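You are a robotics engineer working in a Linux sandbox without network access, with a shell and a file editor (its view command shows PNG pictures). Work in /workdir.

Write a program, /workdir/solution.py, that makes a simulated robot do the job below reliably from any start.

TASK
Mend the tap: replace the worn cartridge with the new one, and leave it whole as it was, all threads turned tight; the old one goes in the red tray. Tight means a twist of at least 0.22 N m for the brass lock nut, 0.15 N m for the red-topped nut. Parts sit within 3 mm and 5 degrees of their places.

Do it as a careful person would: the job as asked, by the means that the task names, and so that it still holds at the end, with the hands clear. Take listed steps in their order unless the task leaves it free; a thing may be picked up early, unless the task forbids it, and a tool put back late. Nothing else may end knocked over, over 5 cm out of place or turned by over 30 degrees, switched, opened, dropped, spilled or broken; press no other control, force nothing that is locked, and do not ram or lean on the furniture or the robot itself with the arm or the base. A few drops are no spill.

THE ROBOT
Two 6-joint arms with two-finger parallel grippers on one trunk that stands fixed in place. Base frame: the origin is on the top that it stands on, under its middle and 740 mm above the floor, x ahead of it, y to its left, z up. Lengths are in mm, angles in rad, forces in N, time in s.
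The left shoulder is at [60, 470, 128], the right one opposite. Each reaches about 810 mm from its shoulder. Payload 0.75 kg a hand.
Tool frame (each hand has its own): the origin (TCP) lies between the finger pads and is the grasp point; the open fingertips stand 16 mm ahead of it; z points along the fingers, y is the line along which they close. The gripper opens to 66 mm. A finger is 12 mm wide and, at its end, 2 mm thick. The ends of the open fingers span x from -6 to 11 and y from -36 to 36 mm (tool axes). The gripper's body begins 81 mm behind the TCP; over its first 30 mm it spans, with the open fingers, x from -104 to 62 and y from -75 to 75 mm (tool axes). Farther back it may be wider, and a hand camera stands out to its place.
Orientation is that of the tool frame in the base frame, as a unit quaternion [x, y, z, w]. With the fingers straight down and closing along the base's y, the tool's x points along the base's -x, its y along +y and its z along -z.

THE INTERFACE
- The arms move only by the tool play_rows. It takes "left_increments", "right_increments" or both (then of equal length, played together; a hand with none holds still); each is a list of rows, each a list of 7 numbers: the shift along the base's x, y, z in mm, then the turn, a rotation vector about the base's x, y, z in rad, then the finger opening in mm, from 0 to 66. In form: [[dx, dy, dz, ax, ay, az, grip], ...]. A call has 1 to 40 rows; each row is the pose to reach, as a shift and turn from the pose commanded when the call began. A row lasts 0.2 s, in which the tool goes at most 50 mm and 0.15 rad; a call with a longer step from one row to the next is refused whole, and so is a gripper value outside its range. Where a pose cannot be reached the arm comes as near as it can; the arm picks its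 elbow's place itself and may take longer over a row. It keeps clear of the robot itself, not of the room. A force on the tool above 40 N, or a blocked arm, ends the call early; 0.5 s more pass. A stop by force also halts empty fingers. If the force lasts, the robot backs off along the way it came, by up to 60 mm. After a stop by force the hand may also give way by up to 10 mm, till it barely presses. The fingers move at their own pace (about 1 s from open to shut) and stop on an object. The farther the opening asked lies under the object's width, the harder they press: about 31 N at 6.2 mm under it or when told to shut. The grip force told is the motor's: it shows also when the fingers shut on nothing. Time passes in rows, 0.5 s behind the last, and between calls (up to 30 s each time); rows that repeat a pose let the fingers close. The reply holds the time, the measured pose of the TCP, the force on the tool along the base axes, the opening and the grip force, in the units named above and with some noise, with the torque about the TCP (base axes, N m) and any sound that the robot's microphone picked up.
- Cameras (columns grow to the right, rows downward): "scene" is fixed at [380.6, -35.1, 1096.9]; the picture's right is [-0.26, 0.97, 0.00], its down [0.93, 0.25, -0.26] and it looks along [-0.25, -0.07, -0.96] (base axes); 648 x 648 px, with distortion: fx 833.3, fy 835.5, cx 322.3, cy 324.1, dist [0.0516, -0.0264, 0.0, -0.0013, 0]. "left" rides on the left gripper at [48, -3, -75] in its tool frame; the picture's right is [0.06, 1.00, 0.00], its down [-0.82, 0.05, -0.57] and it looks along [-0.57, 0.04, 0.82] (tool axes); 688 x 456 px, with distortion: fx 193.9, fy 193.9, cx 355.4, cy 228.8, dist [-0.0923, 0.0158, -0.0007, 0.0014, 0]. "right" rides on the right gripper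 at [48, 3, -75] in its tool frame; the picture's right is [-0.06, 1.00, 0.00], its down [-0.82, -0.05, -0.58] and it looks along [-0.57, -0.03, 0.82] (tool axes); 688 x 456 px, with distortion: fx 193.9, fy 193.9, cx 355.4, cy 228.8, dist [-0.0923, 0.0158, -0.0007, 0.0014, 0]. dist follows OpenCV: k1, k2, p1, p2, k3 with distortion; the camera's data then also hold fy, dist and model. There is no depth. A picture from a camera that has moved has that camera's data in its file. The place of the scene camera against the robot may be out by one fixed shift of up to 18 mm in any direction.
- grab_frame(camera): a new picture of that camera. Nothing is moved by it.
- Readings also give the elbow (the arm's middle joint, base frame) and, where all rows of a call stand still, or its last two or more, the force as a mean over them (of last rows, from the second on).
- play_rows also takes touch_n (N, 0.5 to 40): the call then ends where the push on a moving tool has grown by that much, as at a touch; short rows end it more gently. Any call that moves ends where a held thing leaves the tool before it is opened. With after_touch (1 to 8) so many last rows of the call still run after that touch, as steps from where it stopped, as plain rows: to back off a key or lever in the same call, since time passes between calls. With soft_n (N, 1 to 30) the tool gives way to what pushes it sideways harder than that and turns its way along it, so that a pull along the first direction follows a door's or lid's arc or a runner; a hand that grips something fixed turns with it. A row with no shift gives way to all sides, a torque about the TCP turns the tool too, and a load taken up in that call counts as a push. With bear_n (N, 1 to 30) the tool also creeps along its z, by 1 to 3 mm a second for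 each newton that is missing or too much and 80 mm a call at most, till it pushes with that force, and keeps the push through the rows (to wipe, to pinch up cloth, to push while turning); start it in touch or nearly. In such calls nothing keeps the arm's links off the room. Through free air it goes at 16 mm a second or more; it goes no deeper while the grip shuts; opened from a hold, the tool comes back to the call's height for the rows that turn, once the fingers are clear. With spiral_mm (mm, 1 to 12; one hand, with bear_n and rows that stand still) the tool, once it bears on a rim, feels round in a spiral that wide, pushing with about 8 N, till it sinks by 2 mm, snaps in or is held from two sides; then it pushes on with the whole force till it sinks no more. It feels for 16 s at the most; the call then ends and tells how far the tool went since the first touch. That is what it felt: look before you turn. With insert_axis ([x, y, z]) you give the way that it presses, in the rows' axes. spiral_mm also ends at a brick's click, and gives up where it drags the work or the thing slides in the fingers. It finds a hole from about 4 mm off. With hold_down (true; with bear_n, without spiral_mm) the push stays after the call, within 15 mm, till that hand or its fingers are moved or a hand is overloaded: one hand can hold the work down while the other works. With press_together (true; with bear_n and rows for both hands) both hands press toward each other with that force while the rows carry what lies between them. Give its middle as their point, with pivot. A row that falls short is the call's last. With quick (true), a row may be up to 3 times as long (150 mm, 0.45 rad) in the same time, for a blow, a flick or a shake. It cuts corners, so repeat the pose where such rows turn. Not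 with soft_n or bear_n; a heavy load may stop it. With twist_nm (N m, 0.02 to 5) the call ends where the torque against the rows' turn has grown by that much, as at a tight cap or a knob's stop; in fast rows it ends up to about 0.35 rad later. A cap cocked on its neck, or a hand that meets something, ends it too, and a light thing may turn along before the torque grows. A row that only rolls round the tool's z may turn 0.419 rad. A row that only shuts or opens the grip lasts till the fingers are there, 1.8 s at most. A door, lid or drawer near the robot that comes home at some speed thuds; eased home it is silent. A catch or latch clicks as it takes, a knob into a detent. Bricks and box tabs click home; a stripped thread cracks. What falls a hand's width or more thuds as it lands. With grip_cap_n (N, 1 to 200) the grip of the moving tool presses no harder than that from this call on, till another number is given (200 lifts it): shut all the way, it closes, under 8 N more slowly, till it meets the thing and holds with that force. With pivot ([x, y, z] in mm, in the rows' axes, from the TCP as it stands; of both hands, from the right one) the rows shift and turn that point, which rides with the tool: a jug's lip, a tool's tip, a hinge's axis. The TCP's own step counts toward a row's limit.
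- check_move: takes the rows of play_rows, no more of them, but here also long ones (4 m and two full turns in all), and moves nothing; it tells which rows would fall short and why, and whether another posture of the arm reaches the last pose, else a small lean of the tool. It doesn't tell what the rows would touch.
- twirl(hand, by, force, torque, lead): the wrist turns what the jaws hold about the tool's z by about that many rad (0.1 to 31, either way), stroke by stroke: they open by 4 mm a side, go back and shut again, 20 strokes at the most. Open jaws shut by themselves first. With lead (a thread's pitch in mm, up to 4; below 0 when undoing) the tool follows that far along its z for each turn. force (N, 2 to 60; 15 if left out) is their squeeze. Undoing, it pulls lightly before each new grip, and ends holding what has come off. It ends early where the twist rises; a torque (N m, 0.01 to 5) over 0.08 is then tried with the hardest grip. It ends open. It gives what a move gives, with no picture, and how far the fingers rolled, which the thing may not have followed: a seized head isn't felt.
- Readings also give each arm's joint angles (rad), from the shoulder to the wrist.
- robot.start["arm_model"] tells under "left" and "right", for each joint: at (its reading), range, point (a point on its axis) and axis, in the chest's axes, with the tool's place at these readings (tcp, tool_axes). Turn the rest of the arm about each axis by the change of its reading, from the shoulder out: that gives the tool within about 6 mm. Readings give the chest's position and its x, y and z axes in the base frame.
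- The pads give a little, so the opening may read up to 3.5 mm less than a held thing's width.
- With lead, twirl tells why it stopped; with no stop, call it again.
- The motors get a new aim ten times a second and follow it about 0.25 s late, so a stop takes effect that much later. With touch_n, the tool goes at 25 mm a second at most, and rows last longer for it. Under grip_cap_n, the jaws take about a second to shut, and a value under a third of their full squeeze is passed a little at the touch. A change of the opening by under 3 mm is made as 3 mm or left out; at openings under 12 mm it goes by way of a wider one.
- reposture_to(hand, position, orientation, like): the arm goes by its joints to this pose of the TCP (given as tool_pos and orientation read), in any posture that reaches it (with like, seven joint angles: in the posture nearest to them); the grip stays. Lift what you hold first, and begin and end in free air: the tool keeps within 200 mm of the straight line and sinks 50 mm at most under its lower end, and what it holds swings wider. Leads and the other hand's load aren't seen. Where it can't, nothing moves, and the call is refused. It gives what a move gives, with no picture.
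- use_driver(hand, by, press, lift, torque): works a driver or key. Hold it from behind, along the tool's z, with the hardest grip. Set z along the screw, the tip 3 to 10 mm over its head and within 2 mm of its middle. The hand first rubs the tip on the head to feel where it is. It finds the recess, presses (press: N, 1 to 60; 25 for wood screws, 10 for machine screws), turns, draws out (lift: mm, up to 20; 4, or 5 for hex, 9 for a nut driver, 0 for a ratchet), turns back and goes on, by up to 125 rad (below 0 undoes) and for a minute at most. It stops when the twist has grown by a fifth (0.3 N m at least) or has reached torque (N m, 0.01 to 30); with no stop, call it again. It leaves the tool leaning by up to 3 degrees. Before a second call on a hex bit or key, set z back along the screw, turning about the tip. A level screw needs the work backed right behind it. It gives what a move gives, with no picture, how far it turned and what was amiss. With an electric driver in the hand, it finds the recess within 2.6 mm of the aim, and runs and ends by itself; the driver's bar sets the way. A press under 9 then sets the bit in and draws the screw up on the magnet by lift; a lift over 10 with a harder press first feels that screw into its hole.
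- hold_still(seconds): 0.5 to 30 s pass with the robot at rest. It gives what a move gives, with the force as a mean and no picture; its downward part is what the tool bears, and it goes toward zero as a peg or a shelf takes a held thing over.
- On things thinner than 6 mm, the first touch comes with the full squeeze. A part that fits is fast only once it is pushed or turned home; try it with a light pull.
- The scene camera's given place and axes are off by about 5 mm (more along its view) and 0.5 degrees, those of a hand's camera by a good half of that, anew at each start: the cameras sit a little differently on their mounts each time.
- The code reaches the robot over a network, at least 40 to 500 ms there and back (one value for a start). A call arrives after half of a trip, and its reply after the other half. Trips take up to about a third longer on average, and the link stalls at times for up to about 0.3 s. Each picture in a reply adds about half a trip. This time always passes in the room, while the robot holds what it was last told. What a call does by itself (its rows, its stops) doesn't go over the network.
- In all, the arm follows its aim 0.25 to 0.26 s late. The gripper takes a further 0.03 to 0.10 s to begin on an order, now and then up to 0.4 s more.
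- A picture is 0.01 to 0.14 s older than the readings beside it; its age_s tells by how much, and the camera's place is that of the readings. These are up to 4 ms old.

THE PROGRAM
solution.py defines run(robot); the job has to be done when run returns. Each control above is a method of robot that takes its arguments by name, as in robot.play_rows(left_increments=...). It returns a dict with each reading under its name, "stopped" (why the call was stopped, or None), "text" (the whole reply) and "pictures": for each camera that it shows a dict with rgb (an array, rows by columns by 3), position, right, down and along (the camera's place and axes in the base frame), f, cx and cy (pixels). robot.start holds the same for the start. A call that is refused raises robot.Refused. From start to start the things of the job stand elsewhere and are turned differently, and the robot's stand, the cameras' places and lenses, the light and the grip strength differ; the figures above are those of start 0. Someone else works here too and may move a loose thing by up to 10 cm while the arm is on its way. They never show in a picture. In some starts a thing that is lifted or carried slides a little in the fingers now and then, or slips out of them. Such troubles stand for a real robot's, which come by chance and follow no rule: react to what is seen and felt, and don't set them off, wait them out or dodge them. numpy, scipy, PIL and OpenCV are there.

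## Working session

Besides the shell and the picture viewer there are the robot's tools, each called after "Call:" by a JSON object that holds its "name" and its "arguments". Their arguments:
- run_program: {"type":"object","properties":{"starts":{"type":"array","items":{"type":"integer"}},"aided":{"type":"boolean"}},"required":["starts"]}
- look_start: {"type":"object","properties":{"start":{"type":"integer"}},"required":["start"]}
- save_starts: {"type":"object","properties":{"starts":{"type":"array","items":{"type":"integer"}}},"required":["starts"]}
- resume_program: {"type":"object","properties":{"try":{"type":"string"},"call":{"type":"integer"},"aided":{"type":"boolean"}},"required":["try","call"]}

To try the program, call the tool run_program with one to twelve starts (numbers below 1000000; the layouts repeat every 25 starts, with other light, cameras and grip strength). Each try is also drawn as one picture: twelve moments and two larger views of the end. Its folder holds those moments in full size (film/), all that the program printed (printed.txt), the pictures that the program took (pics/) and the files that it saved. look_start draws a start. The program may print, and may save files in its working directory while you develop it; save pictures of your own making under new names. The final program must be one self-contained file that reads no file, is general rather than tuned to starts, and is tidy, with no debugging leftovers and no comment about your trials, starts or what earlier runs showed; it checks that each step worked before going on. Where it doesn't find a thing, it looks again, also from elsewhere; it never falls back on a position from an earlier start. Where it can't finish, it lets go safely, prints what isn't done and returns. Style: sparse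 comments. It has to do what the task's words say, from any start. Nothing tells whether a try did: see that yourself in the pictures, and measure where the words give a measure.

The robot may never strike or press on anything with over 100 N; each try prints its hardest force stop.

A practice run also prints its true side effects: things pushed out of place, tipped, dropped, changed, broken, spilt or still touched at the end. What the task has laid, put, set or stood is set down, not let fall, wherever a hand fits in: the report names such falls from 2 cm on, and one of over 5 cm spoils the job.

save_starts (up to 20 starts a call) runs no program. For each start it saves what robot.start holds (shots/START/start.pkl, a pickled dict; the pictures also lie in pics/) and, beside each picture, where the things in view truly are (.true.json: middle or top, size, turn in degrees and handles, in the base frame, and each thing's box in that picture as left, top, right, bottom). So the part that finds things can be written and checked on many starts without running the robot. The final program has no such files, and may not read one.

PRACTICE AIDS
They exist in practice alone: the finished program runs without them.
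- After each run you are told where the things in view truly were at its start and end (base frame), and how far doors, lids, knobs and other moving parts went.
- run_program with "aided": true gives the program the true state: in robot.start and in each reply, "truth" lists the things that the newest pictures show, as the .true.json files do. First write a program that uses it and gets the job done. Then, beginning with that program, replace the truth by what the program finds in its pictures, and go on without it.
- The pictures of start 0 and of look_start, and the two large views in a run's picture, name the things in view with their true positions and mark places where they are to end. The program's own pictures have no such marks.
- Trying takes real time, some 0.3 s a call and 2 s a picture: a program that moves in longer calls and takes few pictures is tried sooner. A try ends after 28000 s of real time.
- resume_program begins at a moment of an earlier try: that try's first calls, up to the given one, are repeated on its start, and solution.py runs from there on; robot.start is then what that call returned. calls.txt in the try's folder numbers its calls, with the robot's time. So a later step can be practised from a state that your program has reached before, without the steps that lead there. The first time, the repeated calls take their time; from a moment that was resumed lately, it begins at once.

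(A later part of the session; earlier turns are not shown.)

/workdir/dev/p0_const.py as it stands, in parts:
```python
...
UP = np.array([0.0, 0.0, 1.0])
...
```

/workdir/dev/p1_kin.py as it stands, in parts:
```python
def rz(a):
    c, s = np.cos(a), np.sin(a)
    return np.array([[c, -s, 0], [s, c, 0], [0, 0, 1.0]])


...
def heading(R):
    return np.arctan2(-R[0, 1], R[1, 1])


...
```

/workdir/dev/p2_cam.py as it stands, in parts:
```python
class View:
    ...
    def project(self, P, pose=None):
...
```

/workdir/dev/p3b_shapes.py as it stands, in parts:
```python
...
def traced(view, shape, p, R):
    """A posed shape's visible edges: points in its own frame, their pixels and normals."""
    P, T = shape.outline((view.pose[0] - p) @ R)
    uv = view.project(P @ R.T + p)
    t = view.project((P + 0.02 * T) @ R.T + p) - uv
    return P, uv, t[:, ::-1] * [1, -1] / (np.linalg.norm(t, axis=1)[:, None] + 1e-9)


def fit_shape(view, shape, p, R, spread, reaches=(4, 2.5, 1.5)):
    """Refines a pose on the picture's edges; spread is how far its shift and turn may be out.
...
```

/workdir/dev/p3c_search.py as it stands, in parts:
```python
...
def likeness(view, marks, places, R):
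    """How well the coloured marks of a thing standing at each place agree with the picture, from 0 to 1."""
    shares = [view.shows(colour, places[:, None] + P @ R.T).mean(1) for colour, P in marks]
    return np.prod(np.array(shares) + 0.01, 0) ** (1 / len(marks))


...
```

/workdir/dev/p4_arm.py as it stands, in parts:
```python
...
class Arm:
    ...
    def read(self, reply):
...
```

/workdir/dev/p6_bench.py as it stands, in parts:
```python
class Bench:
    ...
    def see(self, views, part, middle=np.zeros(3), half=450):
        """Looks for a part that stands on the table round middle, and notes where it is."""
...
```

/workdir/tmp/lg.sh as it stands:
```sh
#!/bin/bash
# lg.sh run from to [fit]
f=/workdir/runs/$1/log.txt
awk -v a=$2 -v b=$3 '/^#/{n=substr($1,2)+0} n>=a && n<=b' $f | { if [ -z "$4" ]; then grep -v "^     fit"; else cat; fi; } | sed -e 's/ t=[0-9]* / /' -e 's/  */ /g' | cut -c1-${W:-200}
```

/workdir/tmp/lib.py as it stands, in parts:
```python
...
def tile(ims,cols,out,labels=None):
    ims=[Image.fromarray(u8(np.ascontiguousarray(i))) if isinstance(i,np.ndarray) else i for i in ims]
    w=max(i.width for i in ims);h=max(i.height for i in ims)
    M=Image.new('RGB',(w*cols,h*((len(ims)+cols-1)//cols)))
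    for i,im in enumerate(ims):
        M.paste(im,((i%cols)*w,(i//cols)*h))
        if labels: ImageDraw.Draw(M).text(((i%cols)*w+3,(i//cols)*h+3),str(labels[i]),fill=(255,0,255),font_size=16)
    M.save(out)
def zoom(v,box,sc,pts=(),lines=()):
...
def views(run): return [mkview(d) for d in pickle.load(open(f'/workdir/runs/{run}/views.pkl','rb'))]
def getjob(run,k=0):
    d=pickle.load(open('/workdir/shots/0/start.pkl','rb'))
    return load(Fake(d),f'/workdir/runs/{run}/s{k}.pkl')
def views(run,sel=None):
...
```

```bash
cd /workdir; tmp/lg.sh 032_start122 402 440 fit | grep -v "fit.*see_on_tap\|fit <list"
```

```text
#402 l slack<press_home<fit p=[ -1. 0.1 137. ] tilt=[-0. -0.4] yaw=0.02 open=30.8 gf=0 F=[-0.2 -1.8 1.6] Mz=0.05 dev=[-1 -1 -3 0 2 -5] 
#403 l move<fit<carry_out p=[ -0.3 -0.5 191.2] tilt=[ 0. -0.4] yaw=0.02 open=30.8 gf=0 F=[-0.2 0.4 -4.8] Mz=0.09 dev=[ -1 -13 -9 1 3 -5] 
#404 LOOK fit dome cover fit<carry_out<drive 
 on tap dome cover [-0.4 -0.2 79.3] yaw -0.00 share 0.73 like 0.99
==== 8 fit cross handle
#405 l move<travel<pick p=[ -0.2 -0.9 206.5] tilt=[ 0.1 -0.1] yaw=0.02 open=30.8 gf=0 F=[-0.8 9.8 -4.3] Mz=0.01 dev=[ 0 6 -9 1 2 -3] 
#406 l move<travel<pick p=[-91.1 182. 207.5] tilt=[-0.1 -0.1] yaw=0.21 open=48.9 gf=0 F=[ 0.6 -6.7 2.6] Mz=-0.11 dev=[ 7 -8 8 0 -1 6] 
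#407 l move<travel<pick p=[-92. 181.3 120.1] tilt=[-0. 0.1] yaw=0.21 open=48.9 gf=0 F=[ 1.1 -0.9 3.2] Mz=-0.13 dev=[ 4 2 6 -1 1 2] 
#408 LOOK fit cross handle pick<fetch<fit 
 fit see<pick<fetch from [-92. 182. -0.4] to [-91. 181.9 -0.5] [ 0. -0. -32.9] 0.54
#409 l move<pick<fetch p=[-91.2 182.8 50.7] tilt=[0. 0.2] yaw=0.21 open=48.9 gf=0 F=[-1.4 -1.1 3.5] Mz=0.05 dev=[-6 4 5 0 0 -4] 
#410 l settle<move<pick p=[-90.8 182. 53. ] tilt=[ 0.1 -0.2] yaw=0.21 open=48.9 gf=0 F=[-0.6 0.2 -5.4] Mz=-0.09 dev=[-4 -8 -9 1 1 5] 
#411 l lower<pick<fetch p=[-90.4 182.5 39.1] tilt=[0.1 0.3] yaw=0.21 open=48.9 gf=0 F=[-0.4 -0.4 4.7] Mz=0.03 dev=[-3 2 8 3 -3 -7] 
#412 l lower<pick<fetch p=[-91.5 182.7 27.8] tilt=[-0. 0.3] yaw=0.21 open=49.1 gf=1 F=[-0.1 0.1 9.6] Mz=0.09 dev=[ 4 7 11 -1 -11 -7] 
#413 l fingers<grip<pick p=[-91.6 182.5 25.7] tilt=[-0. 0.2] yaw=0.20 open=36.5 gf=33 F=[ 0.1 -1.1 4.9] Mz=-0.09 dev=[3 1 7 0 0 0] 
#414 l move<travel<put_on p=[-91.2 183.7 214.3] tilt=[-0.1 -0.3] yaw=0.21 open=36.5 gf=33 F=[ 0.1 -0.2 -6.4] Mz=-0.05 dev=[ 4 -7 -13 -1 3 3] 
#415 l move<travel<put_on p=[ 1.2 -0.7 213.7] tilt=[-0.2 0.4] yaw=0.77 open=36.5 gf=33 F=[-1.4 9.7 -4.9] Mz=-0.08 dev=[-2 1 -4 -1 -5 6] 
#416 LOOK fit cross handle put_on<fit<carry_out 
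 fit see_in_hand<put_on<fit from [ 0. 0. -26.2] to [ 1. 0.9 -25.5] [ -0. 0. -45.8] 0.25
 fit see_in_hand<put_on<fit from [ 0. 0. -31.2] to [ -0.3 -0.2 -31.4] [ -0. 0. -45.3] 0.28
 fit see_in_hand<put_on<fit from [ 5. 0. -31.2] to [ 4.1 1.1 -27.9] [ 0. -0. -48.] 0.37
 fit see_in_hand<put_on<fit from [ -5. 0. -31.2] to [ -4.6 0.4 -30.7] [ -0. 0. -46.4] 0.25
 fit see_in_hand<put_on<fit from [ 0. 0. -26.2] to [ 1. 0.9 -25.5] [ -0. 0. -45.8] 0.25
 fit see_in_hand<put_on<fit from [ 5. 0. -26.2] to [ 5. 0.2 -27.7] [ 0. -0. -43.] 0.19
 fit see_in_hand<put_on<fit from [ -5. 0. -26.2] to [ -5. -0. -28.3] [ -0. 0. -47.2] 0.21
 fit see_in_hand<put_on<fit from [ 0. 0. -36.2] to [ 0.5 -0.1 -35.7] [ 0. -0. -42.5] 0.33
 fit see_in_hand<put_on<fit from [ 5. 0. -36.2] to [ 4.5 -0.2 -38. ] [ 0. 0. -46.1] 0.26
 fit see_in_hand<put_on<fit from [ -5. 0. -36.2] to [ -2.9 1.5 -39.8] [ -0. 0. -48.8] 0.20
#417 l lower<put_on<fit p=[ 1.1 0.1 207.7] tilt=[-0.1 0.3] yaw=0.77 open=36.5 gf=32 F=[ 1.8 -12.7 2.5] Mz=-0.04 dev=[ 8 -16 5 -2 0 6] 
#418 l lower<put_on<fit p=[ 0.7 0.7 201.5] tilt=[-0.2 0.4] yaw=0.77 open=36.5 gf=33 F=[ 2.2 -11.4 2.4] Mz=-0.09 dev=[ 7 -16 5 -3 -3 5] 
#419 l lower<put_on<fit p=[ 0.9 0.5 198.7] tilt=[-0.2 0.4] yaw=0.77 open=36.5 gf=33 F=[ 1.3 -11.9 2.6] Mz=0.09 dev=[ 8 -16 9 -3 -6 -8] 
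#420 l lower<put_on<fit p=[ 0.7 1.1 194.4] tilt=[-0.1 0.6] yaw=0.77 open=36.5 gf=33 F=[ 0.9 -12.2 1.6] Mz=0.10 dev=[ 7 -15 7 -1 -7 -7] 
#421 l lower<put_on<fit p=[ 0.8 0.3 192.2] tilt=[-0.1 0.2] yaw=0.77 open=36.5 gf=33 F=[ 1.5 -10.2 1.8] Mz=0.04 dev=[ 7 -12 8 -2 -5 -7] 
#422 l lower<put_on<fit p=[ 0.4 -0.6 189.2] tilt=[ 0. -0.] yaw=0.77 open=36.2 gf=32 F=[ 0.5 -3. 7.7] Mz=0.05 dev=[ 5 7 13 -1 -6 -8] 
#423 l lower<put_on<fit p=[ 0.9 -1.3 186.6] tilt=[ 0.1 -0.4] yaw=0.77 open=35.1 gf=29 F=[ 0.5 -2.2 10.6] Mz=0.02 dev=[ 6 9 16 -1 -5 -7] 
#424 l move<put_on<fit p=[ 0.2 0.4 203.3] tilt=[-0.1 0.4] yaw=0.77 open=35.1 gf=29 F=[ 0.4 1.7 -5.9] Mz=0.11 dev=[ 4 -15 -8 0 -2 -6] 
#425 LOOK fit cross handle put_on<fit<carry_out 
 fit see_in_hand<put_on<fit from [ 0. 0. -26.2] to [ 0.1 -0.6 -25.9] [ 0. 0. -42.1] 0.29
 fit see_in_hand<put_on<fit from [ 0. 0. -31.2] to [ -0.8 -1. -28.3] [ 0. -0. -44.9] 0.29
 fit see_in_hand<put_on<fit from [ 5. 0. -31.2] to [ 4. 1.2 -29.3] [ -0. 0. -45.9] 0.38
 fit see_in_hand<put_on<fit from [ -5. 0. -31.2] to [ -5. 0.7 -30.1] [ -0. 0. -42.4] 0.19
 fit see_in_hand<put_on<fit from [ 0. 0. -26.2] to [ 0.1 -0.6 -25.9] [ 0. 0. -42.1] 0.29
 fit see_in_hand<put_on<fit from [ 5. 0. -26.2] to [ 3.9 1.4 -25.1] [ -0. -0. -45.4] 0.38
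 fit see_in_hand<put_on<fit from [ -5. 0. -26.2] to [ -6. 0.1 -23.9] [ 0. -0. -45.2] 0.15
 fit see_in_hand<put_on<fit from [ 0. 0. -36.2] to [ 0.3 -0.1 -35.2] [ 0. 0. -44.] 0.25
 fit see_in_hand<put_on<fit from [ 5. 0. -36.2] to [ 6.2 -0. -35.7] [ -0. -0. -46.9] 0.33
 fit see_in_hand<put_on<fit from [ -5. 0. -36.2] to [ -4.4 0. -36.2] [ 0. -0. -43.1] 0.27
#426 l lower<put_on<fit p=[ 0.4 -0.1 198.7] tilt=[-0. 0.1] yaw=0.77 open=35.1 gf=28 F=[ 1.6 -10.6 2.3] Mz=0.06 dev=[ 5 -12 5 -1 0 -6] 
#427 l lower<put_on<fit p=[ 0.4 -0.2 195.2] tilt=[0.1 0.1] yaw=0.77 open=35.1 gf=28 F=[ 1.9 -9.5 2.5] Mz=-0.09 dev=[ 4 -13 7 1 -2 5] 
#428 l lower<put_on<fit p=[ 0.5 -0.1 191.8] tilt=[ 0. -0.] yaw=0.77 open=35.1 gf=29 F=[ 0.2 -10.1 2.1] Mz=0.05 dev=[ -5 -11 6 1 0 -7] 
#429 l lower<put_on<fit p=[ 0.9 0.5 186.7] tilt=[ 0. -0.] yaw=0.77 open=35.1 gf=28 F=[-0.7 -4.7 6. ] Mz=0.10 dev=[-4 8 2 1 2 -8] 
#430 l lower<put_on<fit p=[ 0.8 -0.1 186.7] tilt=[ 0.1 -0.4] yaw=0.77 open=35.1 gf=28 F=[ 1. -5.4 11.3] Mz=0.05 dev=[ 7 12 12 1 -4 -7] 
#431 l move<put_on<fit p=[ -0.2 0.1 201.1] tilt=[-0. 0.1] yaw=0.77 open=35.1 gf=29 F=[-0.9 8.6 -5. ] Mz=0.08 dev=[ 3 3 -14 0 6 -5] 
#432 LOOK fit cross handle put_on<fit<carry_out 
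 fit see_in_hand<put_on<fit from [ 0. 0. -26.2] to [ -0.1 -0.8 -26.1] [ 0. 0. -43.3] 0.24
 fit see_in_hand<put_on<fit from [ 0. 0. -31.2] to [ -1. -1. -28.] [ 0. 0. -44.3] 0.32
 fit see_in_hand<put_on<fit from [ 5. 0. -31.2] to [ 4.6 1.3 -29.7] [ -0. -0. -46.] 0.38
 fit see_in_hand<put_on<fit from [ -5. 0. -31.2] to [ -4.4 -0.2 -32.3] [ -0. -0. -40.8] 0.21
 fit see_in_hand<put_on<fit from [ 0. 0. -26.2] to [ -0.1 -0.8 -26.1] [ 0. 0. -43.3] 0.24
 fit see_in_hand<put_on<fit from [ 5. 0. -26.2] to [ 4.6 1.7 -25.8] [ -0. -0. -45.6] 0.31
 fit see_in_hand<put_on<fit from [ -5. 0. -26.2] to [ -4.5 0.7 -26.1] [ 0. -0. -46.1] 0.18
 fit see_in_hand<put_on<fit from [ 0. 0. -36.2] to [ 0.4 -0.4 -35.3] [ 0. -0. -44.] 0.25
 fit see_in_hand<put_on<fit from [ 5. 0. -36.2] to [ 6.4 0. -35.9] [ -0. -0. -45.3] 0.27
 fit see_in_hand<put_on<fit from [ -5. 0. -36.2] to [ -5.1 0.6 -36.9] [ -0. -0. -42.9] 0.22
#433 l settle<put_on<fit p=[ 2.5 -0.6 201.4] tilt=[ 0.1 -0.2] yaw=0.77 open=35.1 gf=28 F=[-1.1 2.7 -1. ] Mz=0.11 dev=[-5 3 -5 0 0 -6] 
#434 l lower<put_on<fit p=[ 2.2 0.6 194.3] tilt=[-0. 0.1] yaw=0.77 open=35.1 gf=29 F=[-0.7 -0.9 2.2] Mz=0.05 dev=[-6 8 -2 1 6 -7] 
#435 l lower<put_on<fit p=[ 2.6 -0.1 191.5] tilt=[-0.1 0. ] yaw=0.77 open=35.1 gf=29 F=[-0.5 -1.3 2.7] Mz=0.11 dev=[-4 6 6 -1 0 -5] 
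#436 l lower<put_on<fit p=[ 2.2 -0.5 188. ] tilt=[ 0. -0.] yaw=0.77 open=35.1 gf=28 F=[ 1.3 -0.8 4.3] Mz=-0.11 dev=[ 5 5 11 -1 -4 4] 
#437 l lower<put_on<fit p=[ 2. -0.2 186.6] tilt=[-0. -0.2] yaw=0.77 open=35.1 gf=28 F=[-0.2 -5.7 12. ] Mz=0.11 dev=[-6 8 15 0 -9 -2] 
#438 l move<put_on<fit p=[ 2.8 0.4 204. ] tilt=[-0.1 0.2] yaw=0.77 open=35.1 gf=28 F=[-0.5 -0.2 -5.7] Mz=-0.12 dev=[ -4 -14 -9 -1 0 6] 
#439 LOOK fit cross handle put_on<fit<carry_out 
 fit see_in_hand<put_on<fit from [ 0. 0. -26.2] to [ 0.6 -0.4 -26.7] [ 0. 0. -42.9] 0.32
 fit see_in_hand<put_on<fit from [ 0. 0. -31.2] to [ -1.7 -0.9 -27.2] [ 0. -0. -44.9] 0.29
 fit see_in_hand<put_on<fit from [ 5. 0. -31.2] to [ 4.6 1.3 -29.8] [ -0. -0. -46.5] 0.38
 fit see_in_hand<put_on<fit from [ -5. 0. -31.2] to [ -4.8 1.1 -30.5] [ -0. -0. -41.4] 0.29
 fit see_in_hand<put_on<fit from [ 0. 0. -26.2] to [ 0.6 -0.4 -26.7] [ 0. 0. -42.9] 0.32
 fit see_in_hand<put_on<fit from [ 5. 0. -26.2] to [ 4. 1.4 -25. ] [ -0. 0. -44.9] 0.34
 fit see_in_hand<put_on<fit from [ -5. 0. -26.2] to [ -5.4 0.4 -24.6] [ -0. -0. -46.3] 0.21
 fit see_in_hand<put_on<fit from [ 0. 0. -36.2] to [ 0.7 0.3 -36.6] [ -0. 0. -42.3] 0.23
 fit see_in_hand<put_on<fit from [ 5. 0. -36.2] to [ 6.5 0.1 -35.9] [ -0. -0. -45.5] 0.26
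 fit see_in_hand<put_on<fit from [ -5. 0. -36.2] to [ -4.9 0.2 -34.5] [ -0. 0. -43.4] 0.31
#440 l settle<put_on<fit p=[ -2. -0.1 203. ] tilt=[-0.1 0.2] yaw=0.77 open=35.1 gf=28 F=[ 2.1 -11. 2.3] Mz=-0.11 dev=[ 5 -14 7 -1 -2 5] 
```

```bash
cd /workdir; tmp/lg.sh 032_start112 277 320 fit | grep -v "fit.*see_on_tap\|fit <list"
```

```text
#277 r move<travel<pick p=[ -1. 1. 205.8] tilt=[ 0.1 -0.1] yaw=-0.00 open=46.5 gf=0 F=[ -0.6 -10.1 -4.4] Mz=0.12 dev=[ 3 6 -8 0 0 5] 
#278 r move<travel<pick p=[ 129.3 -129.4 205.3] tilt=[0.2 0.1] yaw=-0.00 open=62.5 gf=0 F=[4.1 9.1 2.8] Mz=-0.11 dev=[ -8 -10 5 1 1 -6] 
#279 r move<travel<pick p=[ 130.7 -130.4 120.9] tilt=[-0.1 -0.1] yaw=-0.01 open=62.5 gf=0 F=[0. 2.4 3.1] Mz=-0.11 dev=[-5 5 6 0 -1 -5] 
#280 LOOK fit lock nut pick<fetch<fit 
 fit see<pick<fetch from [ 131.5 -130.1 0.1] to [ 130.6 -129.8 -0.1] [-0. 0. 0.] 0.86
 fit see<pick<fetch from [ 110.4 -149.6 0.1] to [ 105.3 -149.6 0.1] [-0. -0. 0.] 0.03
 fit see<pick<fetch from [ 110.4 -118.1 0.1] to [ 110.6 -118.9 0.1] [ 0. -0. -0.] 0.08
#281 r move<pick<fetch p=[ 129.9 -129.9 52.4] tilt=[ 0. -0.1] yaw=-0.01 open=62.5 gf=0 F=[1.5 0.9 3.4] Mz=0.00 dev=[ 4 6 6 1 0 -1] 
#282 r lower<pick<fetch p=[ 129.6 -129.4 39.4] tilt=[-0.2 0.1] yaw=-0.01 open=62.5 gf=0 F=[0.7 1.2 3.6] Mz=-0.08 dev=[-7 4 9 -3 0 -6] 
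#283 r lower<pick<fetch p=[ 130. -129.3 29.1] tilt=[-0.1 0.1] yaw=-0.01 open=62.5 gf=0 F=[0.6 1. 2.9] Mz=-0.09 dev=[-6 7 12 -4 -7 -7] 
#284 r fingers<grip<pick p=[ 129.9 -129.7 27.8] tilt=[-0.1 0.2] yaw=-0.01 open=46.0 gf=27 F=[0.3 2.8 4.5] Mz=-0.06 dev=[-5 6 7 -6 0 -6] 
#285 r move<travel<put_on p=[ 129.3 -128.7 195.8] tilt=[-0.2 0.1] yaw=-0.00 open=0.0 gf=20 F=[-1.4 -1.4 -1.2] Mz=0.02 dev=[-2 1 -3 0 1 1] stopped in row 8 (right hand): the held thing left the tool; t
#286 r slack<release<recover p=[ 129.2 -128.8 195.9] tilt=[-0.3 0.1] yaw=-0.00 open=0.0 gf=20 F=[2.5 1.4 0.4] Mz=0.05 dev=[ 1 -3 0 -2 -1 1] 
#287 r fingers<release<recover p=[ 129. -129. 195.9] tilt=[-0.3 -0. ] yaw=-0.00 open=62.3 gf=0 F=[ 1. 0.6 -0.5] Mz=0.09 dev=[ 0 -3 0 -1 -3 0] 
#288 r move<rise<recover p=[ 129. -129. 196.] tilt=[-0.3 -0. ] yaw=-0.00 open=62.3 gf=0 F=[ 0.3 -0.9 -0.8] Mz=0.04 dev=[ 2 -2 -1 0 -1 1] 
#289 r move<travel<look_from p=[ -1. 1. 195.2] tilt=[ 0. -0.1] yaw=-0.01 open=65.9 gf=0 F=[ -0.4 -11.2 -4.5] Mz=0.06 dev=[ 4 4 -7 -1 1 3] 
#290 LOOK fit lock nut look_from<recover<carry_out 
 on tap lock nut [-0.2 -0.4 79.7] yaw 0.00 share 0.16 like 0.26
#291 r move<travel<look_from p=[ -2. 2. 201.] tilt=[-0.2 0.1] yaw=-0.01 open=65.9 gf=0 F=[-0.5 -3.2 -5. ] Mz=0.03 dev=[ 1 -11 -6 -1 0 2] 
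#292 r move<travel<look_from p=[ 128.7 -131. 202. ] tilt=[0.2 0.4] yaw=-0.00 open=65.9 gf=0 F=[4.4 8.7 2.8] Mz=-0.12 dev=[-3 -5 4 -1 0 -2] 
#293 LOOK fit lock nut look_from<recover<carry_out 
 fit see<recover<carry_out from [ 52.9 -243.1 0. ] to [ 51.9 -246. -0. ] [-0. -0. 0.] 0.46
 fit see<recover<carry_out from [ 29.7 -266.4 0. ] to [ 26.4 -269.7 0. ] [ 0. -0. -0.] 0.08
 fit see<recover<carry_out from [ 73. -263. 0.] to [ 79. -263.2 -0. ] [-0. 0. 0.] 0.07
#294 r move<travel<look_from p=[ 128. -131.5 220. ] tilt=[-0.1 -0. ] yaw=-0.00 open=65.9 gf=0 F=[-2.2 -5. -4.8] Mz=0.04 dev=[ 4 4 -12 -1 3 4] 
#295 r move<travel<look_from p=[ 60.2 -124.2 221.3] tilt=[-0. -0.2] yaw=-0.01 open=65.9 gf=0 F=[3.9 8.1 3.5] Mz=0.12 dev=[ 6 -10 7 0 -3 6] 
#296 LOOK fit lock nut look_from<search<recover 
 fit see<search<recover from [ 50. -244. 0.] to [ 51.3 -246. 0. ] [-0. 0. 0.] 0.39
 fit see<search<recover from [ -57.6 -175.1 0. ] to [ -57.6 -174.9 0. ] [ 0. -0. -0.] 0.25
 fit see<search<recover from [ -8. 212. 0.] to [-10.5 213.5 0. ] [ 0. -0. -0.] 0.15
#297 r move<travel<look_from p=[ -51.1 -141.8 221.6] tilt=[-0. 0.3] yaw=0.39 open=65.9 gf=0 F=[0.7 8. 3.8] Mz=-0.08 dev=[ 3 -9 7 0 1 -6] 
#298 LOOK fit lock nut look_from<search<recover 
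 fit see<search<recover from [ 43.7 -243.1 0. ] to [ 50.5 -246.6 -0. ] [0. 0. 0.] 0.38
 fit see<search<recover from [ -65. -175. 0.] to [ -65.2 -176.4 -0. ] [ 0. -0. -0.] 0.37
 fit see<search<recover from [ 26. -266. 0.] to [ 23.7 -268.9 -0. ] [ 0. -0. -0.] 0.17
#299 r move<travel<look_from p=[151.3 -13.5 220.7] tilt=[-0. 0.1] yaw=-0.00 open=65.9 gf=0 F=[ -6.5 -11.8 -5.5] Mz=0.04 dev=[ -4 8 -10 -1 4 6] 
#300 LOOK fit lock nut look_from<search<recover 
 fit see<search<recover from [ 52.8 -239.6 0. ] to [ 52.3 -245.9 -0. ] [ 0. -0. 0.] 0.42
 fit see<search<recover from [ 69.1 -225.1 0. ] to [ 68.5 -219.7 -0. ] [-0. -0. -0.] 0.15
 fit see<search<recover from [ 31.7 -224.3 0. ] to [ 27.3 -222.7 0. ] [-0. -0. 0.] 0.06
#301 r move<travel<look_from p=[ 139.6 -233.3 222.1] tilt=[0.6 0. ] yaw=-0.00 open=65.9 gf=0 F=[4.3 6.6 3.1] Mz=-0.14 dev=[-8 -9 7 2 3 -7] 
#302 LOOK fit lock nut look_from<search<recover 
 fit see<search<recover from [ 50. -246. 0.] to [ 51.7 -245.6 -0. ] [ 0. 0. -0.] 0.62
 fit see<search<recover from [ 74. -264.3 0. ] to [ 79. -265.7 -0. ] [0. 0. 0.] 0.12
 fit see<search<recover from [ 74. -234. 0.] to [ 74. -233.3 0. ] [-0. 0. -0.] 0.09
#303 r move<travel<pick p=[ 49.4 -246.5 223.5] tilt=[0.1 0.5] yaw=-0.71 open=63.1 gf=0 F=[4.4 4.1 3.1] Mz=0.11 dev=[ 3 -3 5 -1 1 0] 
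#304 r move<travel<pick p=[ 51.8 -246.9 121.2] tilt=[-0.2 0.1] yaw=-0.71 open=63.1 gf=0 F=[-1. 1.8 3.7] Mz=-0.16 dev=[-2 6 5 -3 -1 -4] 
#305 LOOK fit lock nut pick<fetch<fit 
 fit see<pick<fetch from [ 51.1 -246.3 -0. ] to [ 51.7 -246.6 0. ] [-0. -0. 0.] 0.52
 fit see<pick<fetch from [ 68.5 -263.3 -0. ] to [ 65.1 -261.7 -0. ] [-0. -0. 0.] 0.13
 fit see<pick<fetch from [ 69.3 -227.7 -0. ] to [ 71.5 -224.8 -0. ] [-0. 0. 0.] 0.04
#306 r move<pick<fetch p=[ 50.6 -247. 50.6] tilt=[-0.1 -0.3] yaw=-0.71 open=63.1 gf=0 F=[2.2 0.5 3.8] Mz=0.08 dev=[3 2 5 0 2 0] 
#307 r settle<move<pick p=[ 52.3 -246.7 53.5] tilt=[-0.2 0.1] yaw=-0.71 open=63.1 gf=0 F=[-1.4 -0.1 -6. ] Mz=-0.05 dev=[-1 -9 -9 -2 0 -1] 
#308 r lower<pick<fetch p=[ 51.3 -247. 41.2] tilt=[-0.4 0.1] yaw=-0.71 open=63.1 gf=0 F=[1.6 0.6 4.3] Mz=-0.07 dev=[11 6 10 -9 -6 15] 
#309 r lower<pick<fetch p=[ 51.8 -246.7 27.2] tilt=[-0.3 0. ] yaw=-0.71 open=63.1 gf=0 F=[1.6 0.9 3.8] Mz=-0.04 dev=[10 1 9 -7 0 12] 
#310 r fingers<grip<pick p=[ 51.6 -246.9 26.9] tilt=[-0.3 0. ] yaw=-0.71 open=46.7 gf=27 F=[1.1 0.2 4.8] Mz=-0.15 dev=[10 1 8 -7 2 12] 
#311 r move<travel<put_on p=[ 51.5 -245.7 203.8] tilt=[0.1 0.1] yaw=-0.71 open=46.7 gf=27 F=[ 0.2 -0.4 -6. ] Mz=0.07 dev=[ 1 -10 -8 0 1 5] 
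#312 r move<travel<put_on p=[ 0.2 -1.2 202. ] tilt=[-0.1 -0.2] yaw=-0.01 open=46.7 gf=26 F=[ -1.2 -11.2 -5.4] Mz=-0.15 dev=[ 3 6 -11 -1 1 -7] 
#313 LOOK fit lock nut put_on<fit<carry_out 
 fit see_in_hand<put_on<fit from [ 0. 0. -26.9] to [ 0.9 -0.3 -27. ] [ 0. 0. 28.9] 0.51
 fit see_in_hand<put_on<fit from [ 0. 0. -31.9] to [ 1.6 -0.2 -30.2] [-0. 0. 28.9] 0.31
 fit see_in_hand<put_on<fit from [ 5. 0. -31.9] to [ 1. -0.3 -27.1] [ 0. -0. 28.9] 0.51
 fit see_in_hand<put_on<fit from [ -5. 0. -31.9] to [ -4.6 -0.4 -35.7] [-0. -0. 28.9] 0.13
 fit see_in_hand<put_on<fit from [ 0. 0. -26.9] to [ 0.9 -0.3 -27. ] [ 0. 0. 28.9] 0.51
 fit see_in_hand<put_on<fit from [ 5. 0. -26.9] to [ 5.1 -0.3 -30.6] [-0. 0. 28.9] 0.27
 fit see_in_hand<put_on<fit from [ -5. 0. -26.9] to [ -5.4 -0.8 -23.3] [ 0. -0. 28.9] 0.19
 fit see_in_hand<put_on<fit from [ 0. 0. -36.9] to [ 0.2 -0.1 -38.4] [-0. -0. 28.9] 0.30
 fit see_in_hand<put_on<fit from [ 5. 0. -36.9] to [ 2. -0.3 -30.8] [-0. 0. 28.9] 0.32
 fit see_in_hand<put_on<fit from [ -5. 0. -36.9] to [ -3.9 -0.4 -37.8] [-0. -0. 28.9] 0.21
#314 r lower<put_on<fit p=[ -2.3 -0.3 190.3] tilt=[ 0.1 -0.2] yaw=-0.01 open=46.7 gf=27 F=[1.5 0.8 3.8] Mz=0.13 dev=[ 0 3 14 2 -9 1] 
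#315 r lower<put_on<fit p=[ -2.4 -0.6 177.1] tilt=[ 0. -0.2] yaw=-0.01 open=46.7 gf=27 F=[-0.6 2.3 2.5] Mz=-0.13 dev=[-10 5 9 2 -6 -10] 
#316 r lower<put_on<fit p=[ -1.7 0.9 165.5] tilt=[ 0. -0.] yaw=-0.01 open=46.7 gf=27 F=[-0.9 2.1 4.8] Mz=-0.09 dev=[-9 4 14 2 -5 -8] 
#317 r lower<put_on<fit p=[ -1.6 0.6 152. ] tilt=[ 0.1 -0. ] yaw=-0.01 open=46.7 gf=27 F=[-0.3 2.1 2.9] Mz=-0.04 dev=[-9 3 11 2 -2 -9] 
#318 r lower<put_on<fit p=[ -1.2 0.1 139.6] tilt=[-0. 0.1] yaw=0.00 open=46.7 gf=27 F=[-0.8 1.8 3. ] Mz=-0.07 dev=[-7 5 8 0 1 1] 
#319 r lower<put_on<fit p=[ -0.5 -0.2 134.8] tilt=[ 0.1 -0. ] yaw=-0.01 open=46.7 gf=27 F=[0.1 1.2 3.8] Mz=0.10 dev=[-6 4 10 0 -2 5] 
#320 r lower<put_on<fit p=[ -0.6 -0.2 132.9] tilt=[-0. 0.1] yaw=-0.01 open=46.7 gf=26 F=[ 0.9 5.1 10.5] Mz=-0.08 dev=[-6 8 13 0 -7 -8] 
```

```bash
cd /workdir; cat > tmp/d2.py <<'EOF'
exec(open('/workdir/tmp/lib.py').read())
job=getjob('032_start122',8)
print(job.handle.at, job.handle.turn)
vs=views('032_start122',lambda d:d['call'] in (408,416) or 'strip cross handle set_down' in d['label'])
ims=[]
for v in vs:
    print(v.call,v.label)
    if v.call==416:
        ims.append(zoom(v,(255,150,455,350),3)); continue
    job.handle.at=np.array([-91.,182,0]); job.see([v],job.handle,job.handle.at,20); print(job.handle.at,np.degrees(job.handle.turn))
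    c=v.project(job.handle.at+15*UP)
    P,uv,n=traced(v,job.handle.shape,job.handle.at,rz(job.handle.turn))
    ims.append(zoom(v,(c[0]-50,c[1]-50,c[0]+50,c[1]+50),6,[(uv,'red')]))
    for t in np.arange(-45,45,7.5):
        p,R,s=fit_shape(v,job.handle.shape,job.handle.at,rz(np.radians(t)),[4,4,.3,1e-3,1e-3,.15],(7,5,3,1.5))
        print('  %.0f -> %.0f %.2f like %.2f'%(t,np.degrees(heading(R)),s,likeness(v,job.handle.marks,p[None],R)[0]),p.round(1))
tile(ims,3,'tmp/a.png')
EOF
python3 tmp/d2.py; tmp/lg.sh 032_start122 112 118 fit; cat runs/03[02]*/log.txt | grep "lower<" | sed -e 's/.* [lr] \(lower<[a-z_]*\).*F=\[ *[-0-9.]* *[-0-9.]* *\([-0-9.]*\) *\].*/\1 \2/' | awk '{b=int($2/2)*2; c[$1" "b]++} END{for(k in c) print k, c[k]}' | sort -k1,1 -k2,2n | awk '{if($1!=p){printf "\n%s:",$1;p=$1} printf " %s:%s",$2,$3}'
```

```text
[-91.31 181.75  -0.43] -0.5794282049667281
118 strip cross handle set_down<set_aside<strip
[-91.38 181.75  -0.05] -56.45292466341586
  -45 -> -56 0.75 like 1.01 [-91.4 181.7  -0.1]
  -38 -> -34 0.54 like 0.10 [-91.3 181.7  -0.1]
  -30 -> -33 0.52 like 0.10 [-91.3 181.7  -0.1]
  -22 -> -33 0.50 like 0.10 [-91.4 181.8  -0.1]
  -15 -> -15 0.31 like 0.10 [-91.4 181.8  -0.1]
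  -8 -> -8 0.32 like 0.10 [-91.4 181.8  -0.1]
  0 -> 11 0.47 like 0.10 [-91.4 181.8  -0.1]
  8 -> 11 0.46 like 0.10 [-91.4 181.8  -0.1]
  15 -> 12 0.44 like 0.10 [-91.4 181.8  -0.1]
  22 -> 33 0.77 like 1.01 [-91.4 181.8  -0.1]
  30 -> 33 0.77 like 1.01 [-91.4 181.8  -0.1]
  38 -> 34 0.77 like 1.01 [-91.4 181.7  -0.1]
408 fit cross handle pick<fetch<fit
[-91.13 181.91  -0.05] -32.856222892281096
  -45 -> -56 0.76 like 1.01 [-91.1 181.9  -0.1]
  -38 -> -33 0.49 like 0.10 [-91.1 181.9  -0.1]
  -30 -> -33 0.54 like 0.10 [-91.1 181.9  -0.1]
  -22 -> -32 0.55 like 0.10 [-91.1 181.9  -0.1]
  -15 -> -13 0.38 like 0.10 [-91.2 181.9  -0.1]
  -8 -> 12 0.50 like 0.10 [-91.1 182.   -0.1]
  0 -> 12 0.49 like 0.10 [-91.1 182.   -0.1]
  8 -> 12 0.49 like 0.10 [-91.1 182.   -0.1]
  15 -> 12 0.48 like 0.10 [-91.1 182.   -0.1]
  22 -> 34 0.74 like 1.01 [-91.1 181.9  -0.1]
  30 -> 34 0.73 like 1.01 [-91.1 181.9  -0.1]
  38 -> 34 0.74 like 1.01 [-91.1 181.9  -0.1]
416 fit cross handle put_on<fit<carry_out
#112 l lower<set_down<set_aside p=[-90.2 180.3 27.5] tilt=[0.1 0.2] yaw=-0.19 open=33.2 gf=33 F=[-0.7 2. 17.8] Mz=0.07 dev=[ -7 14 8 2 -13 -6] 
#113 l lower<set_down<set_aside p=[-90.2 180.1 27. ] tilt=[0.1 0.2] yaw=-0.19 open=33.2 gf=33 F=[-0.5 9.4 29.8] Mz=0.14 dev=[ -7 24 13 2 -28 -2] 
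#114 l slack<set_down<set_aside p=[-90.1 180.4 27. ] tilt=[0.1 0.3] yaw=-0.19 open=33.2 gf=32 F=[-0.1 1.9 -1.2] Mz=0.05 dev=[ 0 -3 -1 0 -2 0] 
#115 l slack<release<set_down p=[-90.1 180.7 27.1] tilt=[0.1 0.4] yaw=-0.19 open=33.2 gf=33 F=[-0.7 0.5 -0.7] Mz=0.01 dev=[ 0 -2 -1 0 -2 0] 
#116 l fingers<release<set_down p=[-90. 180.6 27.1] tilt=[0.1 0.3] yaw=-0.20 open=49.1 gf=0 F=[0. 2.1 0.2] Mz=0.13 dev=[ 0 -1 -2 0 0 4] 
#117 l move<set_down<set_aside p=[-89.6 180.6 122.7] tilt=[ 0.1 -0. ] yaw=-0.19 open=49.1 gf=0 F=[-0.5 0.7 -4.8] Mz=-0.12 dev=[-4 -8 -8 2 0 7] 
#118 LOOK strip cross handle set_down<set_aside<strip 
 fit see<set_down<set_aside from [-91.6 181.8 -0.4] to [-91.3 181.8 -0.4] [ 0. -0. -33.2] 0.50
==== 2 strip dome cover

lower<pick: 0:2 2:223 4:75 8:1
lower<press_home: 0:7 2:28 4:8 6:3 8:7 10:10 12:5 14:5 16:3
lower<put_on: -2:7 0:166 2:852 4:120 6:31 8:38 10:60 12:42 14:35 16:13 18:1
lower<set_down: 0:61 2:334 4:55 6:23 8:20 10:22 12:27 14:28 16:29 18:32 20:22 22:19 24:7 26:3 28:2 30:4 32:2 34:1
lower<take_off: 0:18 2:237 4:82
```

View /workdir/tmp/a.png

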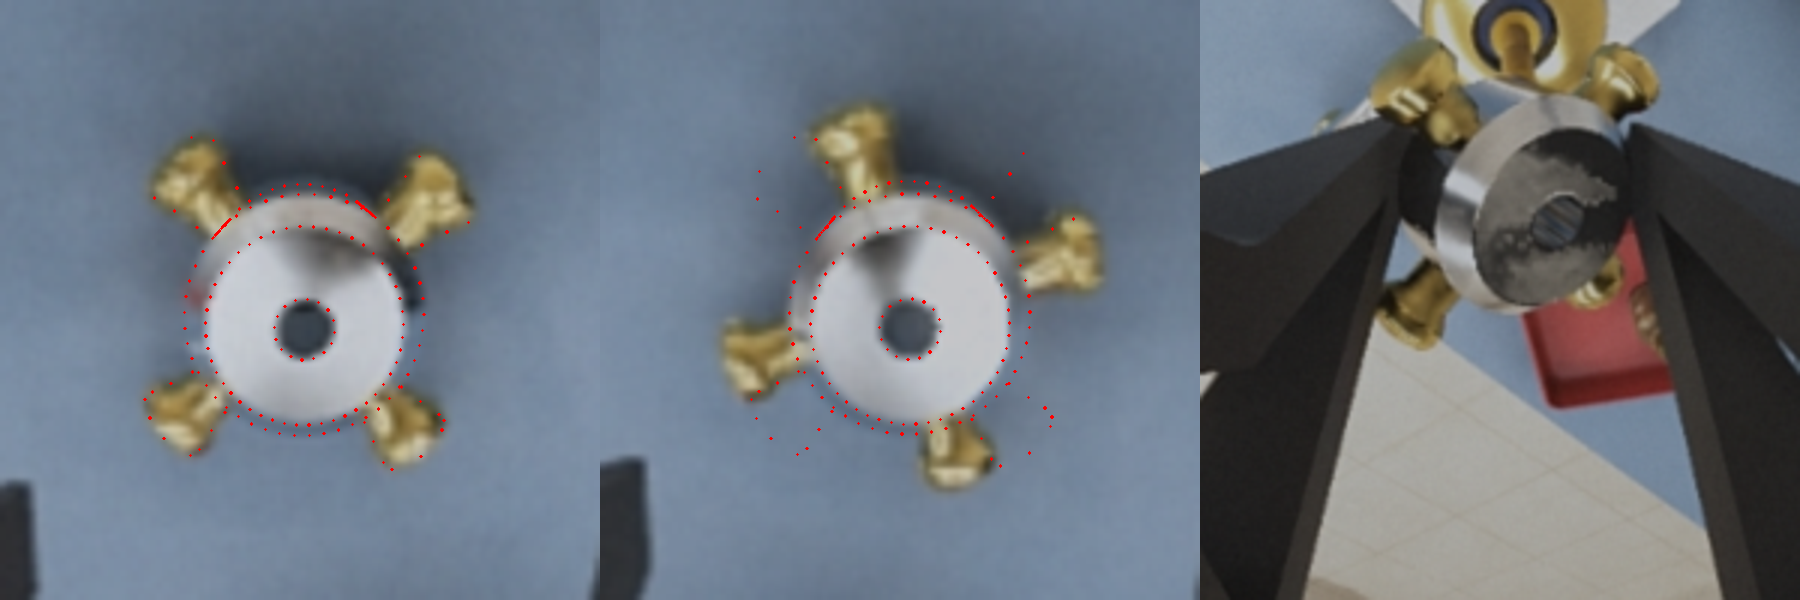

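```bash
cd /workdir; for s in 100 107; do n=$(grep "fingers<grip" runs/032_start$s/log.txt | awk '/==== 9/{f=1} {print}' | grep -n "" >/dev/null; awk '/==== 9/{f=1} f && /release<recover/{print substr($1,2); exit}' runs/032_start$s/log.txt); echo "== $s $n"; tmp/lg.sh 032_start$s $((n-9)) $((n+14)) fit | grep -v "fit see_on_tap"; done | cut -c1-170
```

```text
== 100 572
#563 r move<travel<pick p=[ -98.8 -109.8 121.8] tilt=[-0. 0.1] yaw=-0.01 open=39.2 gf=0 F=[-1.5 1.6 3.8] Mz=-0.06 dev=[-5 5 8 1 -1 -4] 
#564 LOOK fit red-topped nut pick<fetch<fit 
 fit see<pick<fetch from [ -99.1 -110.2 -1.6] to [ -98.7 -110.5 -1.7] [-0. 0. -0.] 0.75
#565 r move<pick<fetch p=[ -97.3 -110.8 38.6] tilt=[ 0.3 -0.2] yaw=-0.00 open=39.2 gf=0 F=[0.6 2.5 3.3] Mz=0.06 dev=[ 0 3 7 3 -1 -1] 
#566 r settle<move<pick p=[ -99.5 -109.9 41.6] tilt=[-0.1 0. ] yaw=-0.00 open=39.2 gf=0 F=[ 0.6 -1.3 -5.4] Mz=-0.03 dev=[ 3 -10 -7 0 -1 -3] 
#567 r settle<move<pick p=[ -98.8 -109.3 41.4] tilt=[0. 0.4] yaw=-0.01 open=39.2 gf=0 F=[-0.9 7.1 -1.1] Mz=0.08 dev=[-3 -8 8 0 2 3] 
#568 r settle<move<pick p=[ -98.9 -110.6 40.4] tilt=[0. 0.] yaw=-0.01 open=39.2 gf=0 F=[-1.7 1.3 3.1] Mz=-0.15 dev=[-7 6 6 0 2 -8] 
#569 r lower<pick<fetch p=[ -98.5 -110.4 29.5] tilt=[ 0.1 -0.1] yaw=-0.01 open=39.2 gf=0 F=[-1.2 2.5 3.6] Mz=-0.07 dev=[-6 6 6 3 -1 -7] 
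#570 r lower<pick<fetch p=[ -98.3 -110.9 20.1] tilt=[ 0. -0.2] yaw=-0.01 open=39.2 gf=0 F=[-1.6 1.3 4.5] Mz=-0.12 dev=[-4 8 6 1 -5 -5] 
#571 r fingers<grip<pick p=[ -97.8 -111.3 18.7] tilt=[-0.2 -0.1] yaw=-0.00 open=0.0 gf=25 F=[-1.2 1.3 2.8] Mz=-0.04 dev=[-1 7 1 -4 4 3] 
#572 r slack<release<recover p=[ -98.3 -111.2 18.7] tilt=[-0.4 -0.2] yaw=-0.00 open=0.0 gf=25 F=[-2. 1.2 -0.5] Mz=-0.07 dev=[ 1 -3 1 -6 -2 5] 
#573 r fingers<release<recover p=[ -99. -111.1 18.7] tilt=[-0.4 -0.2] yaw=-0.00 open=39.0 gf=0 F=[-1.9 4.4 -0.8] Mz=-0.06 dev=[-1 -4 1 -6 -2 3] 
#574 r move<rise<recover p=[ -99.2 -112.9 195.3] tilt=[-0.8 -0.3] yaw=0.00 open=39.0 gf=0 F=[ 0.1 -0.6 -5.8] Mz=0.06 dev=[ 1 -8 -13 -4 1 10] 
#575 r move<travel<look_from p=[ 0.1 -1.6 194.2] tilt=[ 0.1 -0.2] yaw=-0.01 open=66.0 gf=0 F=[ -2. -11.2 -4.7] Mz=-0.14 dev=[ -5 8 -14 0 2 -11] 
#576 LOOK fit red-topped nut look_from<recover<carry_out 
 on tap red-topped nut [ -2.2 0.7 154.5] yaw -0.00 share 0.45 like 0.01
#577 r move<travel<look_from p=[ 0.8 -1.5 199.2] tilt=[ 0.1 -0.3] yaw=-0.01 open=66.0 gf=0 F=[-1.1 -1.7 -5.4] Mz=-0.07 dev=[ -5 -14 -8 2 -1 -5] 
#578 r move<travel<look_from p=[ -98.4 -112.8 201.4] tilt=[-0.2 0.3] yaw=-0.01 open=66.0 gf=0 F=[-0.5 8.8 2.9] Mz=0.12 dev=[ 7 -8 7 0 -1 8] 
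#579 LOOK fit red-topped nut look_from<recover<carry_out 
 fit see<recover<carry_out from [-161.5 -112.2 0. ] to [-161.9 -112.8 -0. ] [-0. 0. -0.] 1.00
#580 r move<travel<pick p=[-161.6 -113.8 200.6] tilt=[-0.1 0.1] yaw=-0.01 open=39.0 gf=0 F=[ 3.3 -7.8 -4.6] Mz=0.12 dev=[ 4 8 -14 -2 4 6] 
#581 r move<travel<pick p=[-162.1 -112. 121.1] tilt=[-0. 0.2] yaw=-0.01 open=39.0 gf=0 F=[0.4 2. 3.8] Mz=0.11 dev=[5 5 7 0 1 4] 
#582 LOOK fit red-topped nut pick<fetch<fit 
 fit see<pick<fetch from [-161.7 -112.4 -0. ] to [-160.9 -112.6 -0.1] [ 0. 0. -0.] 0.72
#583 r move<pick<fetch p=[-160.4 -112.3 38.8] tilt=[ 0.1 -0.5] yaw=-0.00 open=39.0 gf=0 F=[-0.9 0.6 2.6] Mz=-0.04 dev=[-3 1 9 0 -3 -2] 
#584 r settle<move<pick p=[-161.7 -111.9 40.5] tilt=[-0.1 -0.1] yaw=-0.01 open=39.0 gf=0 F=[-2.4 8.2 -2.2] Mz=0.02 dev=[ 4 -12 9 -2 -2 2] 
#585 r lower<pick<fetch p=[-161.7 -111.8 22.1] tilt=[0.1 0.2] yaw=-0.00 open=39.0 gf=0 F=[-0.4 2.7 3.4] Mz=-0.13 dev=[ 1 9 7 3 -1 -8] 
#586 r fingers<grip<pick p=[-161.5 -112.7 21. ] tilt=[ 0.2 -0.2] yaw=-0.00 open=23.2 gf=33 F=[ 1.1 -0.2 3.3] Mz=-0.10 dev=[ 0 5 7 2 -4 -8] 
== 107 475
#466 r move<travel<pick p=[ 2.4 2.2 205.7] tilt=[0.1 0.1] yaw=0.79 open=49.2 gf=0 F=[-2.5 -8.8 -4.3] Mz=-0.12 dev=[-6 6 -9 2 2 -5] 
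#467 r move<travel<pick p=[ 101.7 -108.2 205.4] tilt=[0.1 0.2] yaw=0.00 open=39.2 gf=0 F=[4. 7.3 3.5] Mz=0.12 dev=[-4 -8 5 0 2 6] 
#468 r move<travel<pick p=[ 103.8 -107.1 121.6] tilt=[-0.2 -0.2] yaw=-0.00 open=39.2 gf=0 F=[-0.2 1.2 3.1] Mz=0.04 dev=[-3 1 11 -1 -3 3] 
#469 LOOK fit red-topped nut pick<fetch<fit 
 fit see<pick<fetch from [ 101.9 -107.7 -0.5] to [ 102.4 -108.1 -0.5] [ 0. 0. -0.] 0.77
#470 r move<pick<fetch p=[ 100.9 -109.2 39.4] tilt=[ 0.1 -0.1] yaw=0.00 open=39.2 gf=0 F=[1.2 0.9 3.5] Mz=-0.04 dev=[ 2 7 3 0 1 -5] 
#471 r settle<move<pick p=[ 100.8 -109.1 39.6] tilt=[-0.1 -0.1] yaw=0.00 open=39.2 gf=0 F=[-4.2 -5.4 -1.3] Mz=-0.07 dev=[ -6 5 -12 0 2 -5] 
#472 r settle<move<pick p=[ 102.2 -107.9 39.6] tilt=[ 0.1 -0.1] yaw=0.00 open=39.2 gf=0 F=[-5.2 -6.2 -0.1] Mz=-0.11 dev=[-7 5 -9 1 2 -6] 
#473 r lower<pick<fetch p=[ 102.5 -109.1 20.5] tilt=[-0.2 0. ] yaw=0.01 open=39.2 gf=0 F=[0.4 0.8 3.3] Mz=0.07 dev=[-2 5 6 -3 0 4] 
#474 r fingers<grip<pick p=[ 101.8 -110.4 19. ] tilt=[-0.4 -0.3] yaw=0.00 open=0.0 gf=24 F=[-0.3 -0.7 2.4] Mz=0.09 dev=[-1 2 4 -3 -2 2] 
#475 r slack<release<recover p=[ 101.7 -110.5 19. ] tilt=[-0.5 -0.3] yaw=0.00 open=0.0 gf=24 F=[-1.2 -2.1 0.3] Mz=-0.05 dev=[ 1 -2 -1 -2 -1 2] 
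#476 r fingers<release<recover p=[ 101.8 -110.4 19. ] tilt=[-0.5 -0.4] yaw=0.00 open=39.0 gf=0 F=[-1.6 -1.4 -0.2] Mz=-0.06 dev=[ 1 -3 0 -2 -1 2] 
#477 r move<rise<recover p=[ 101.6 -111.2 194.8] tilt=[-0.6 -0.5] yaw=-0.00 open=39.0 gf=0 F=[-0.2 -0. -5.9] Mz=0.08 dev=[ 0 -11 -11 0 1 3] 
#478 r move<travel<look_from p=[ -0.1 -1.1 195.3] tilt=[-0.4 -0.1] yaw=-0.00 open=66.0 gf=0 F=[-0.4 -7.6 -3.6] Mz=0.08 dev=[ 7 6 -9 -4 -2 4] 
#479 LOOK fit red-topped nut look_from<recover<carry_out 
 on tap red-topped nut [ -1.4 0.7 150.2] yaw 0.00 share 0.44 like 0.01
#480 r move<travel<look_from p=[ -0.7 -1.1 199.5] tilt=[0.1 0. ] yaw=-0.01 open=66.0 gf=0 F=[ 0.9 -0. -4.7] Mz=0.06 dev=[ 4 -11 -10 1 2 2] 
#481 r move<travel<look_from p=[ 102.7 -110. 201.3] tilt=[0.1 0.2] yaw=0.01 open=66.0 gf=0 F=[3.9 7.9 3.1] Mz=-0.10 dev=[ -4 -11 11 0 -2 -3] 
#482 LOOK fit red-topped nut look_from<recover<carry_out 
 fit see<recover<carry_out from [ 43.6 -119.2 0. ] to [ 43.5 -119.8 -0. ] [-0. 0. 0.] 1.00
#483 r move<travel<pick p=[ 42.3 -121.4 202.7] tilt=[0.2 0.3] yaw=-0.80 open=39.0 gf=0 F=[3.7 6.6 3.6] Mz=0.05 dev=[ 3 -3 5 0 1 4] 
#484 r move<travel<pick p=[ 44.8 -120.8 121.2] tilt=[-0.1 -0.2] yaw=-0.79 open=39.0 gf=0 F=[0.3 1.3 4. ] Mz=0.06 dev=[ 0 5 7 1 -2 3] 
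#485 LOOK fit red-topped nut pick<fetch<fit 
 fit see<pick<fetch from [ 42.6 -119.4 -0. ] to [ 43.3 -120.3 -0.1] [-0. 0. 0.] 0.76
#486 r move<pick<fetch p=[ 44. -121.3 40.3] tilt=[-0. -0.1] yaw=-0.80 open=39.0 gf=0 F=[1.4 1.2 3.7] Mz=0.04 dev=[ 6 6 6 1 -2 6] 
#487 r settle<move<pick p=[ 44.3 -119.5 39.5] tilt=[-0.2 0. ] yaw=-0.80 open=39.0 gf=0 F=[-1.8 -6.4 -0.2] Mz=0.13 dev=[ 7 2 -7 -2 -1 10] 
#488 r settle<move<pick p=[ 42.9 -119.4 41.4] tilt=[0. 0.1] yaw=-0.80 open=39.0 gf=0 F=[ 4.6 6.3 -2.7] Mz=0.07 dev=[ 5 -10 8 -1 0 2] 
#489 r lower<pick<fetch p=[ 42.8 -120.3 31.5] tilt=[ 0. -0.2] yaw=-0.80 open=39.0 gf=0 F=[0.4 2.6 2.9] Mz=-0.05 dev=[ -8 6 8 1 -5 -10] 
```

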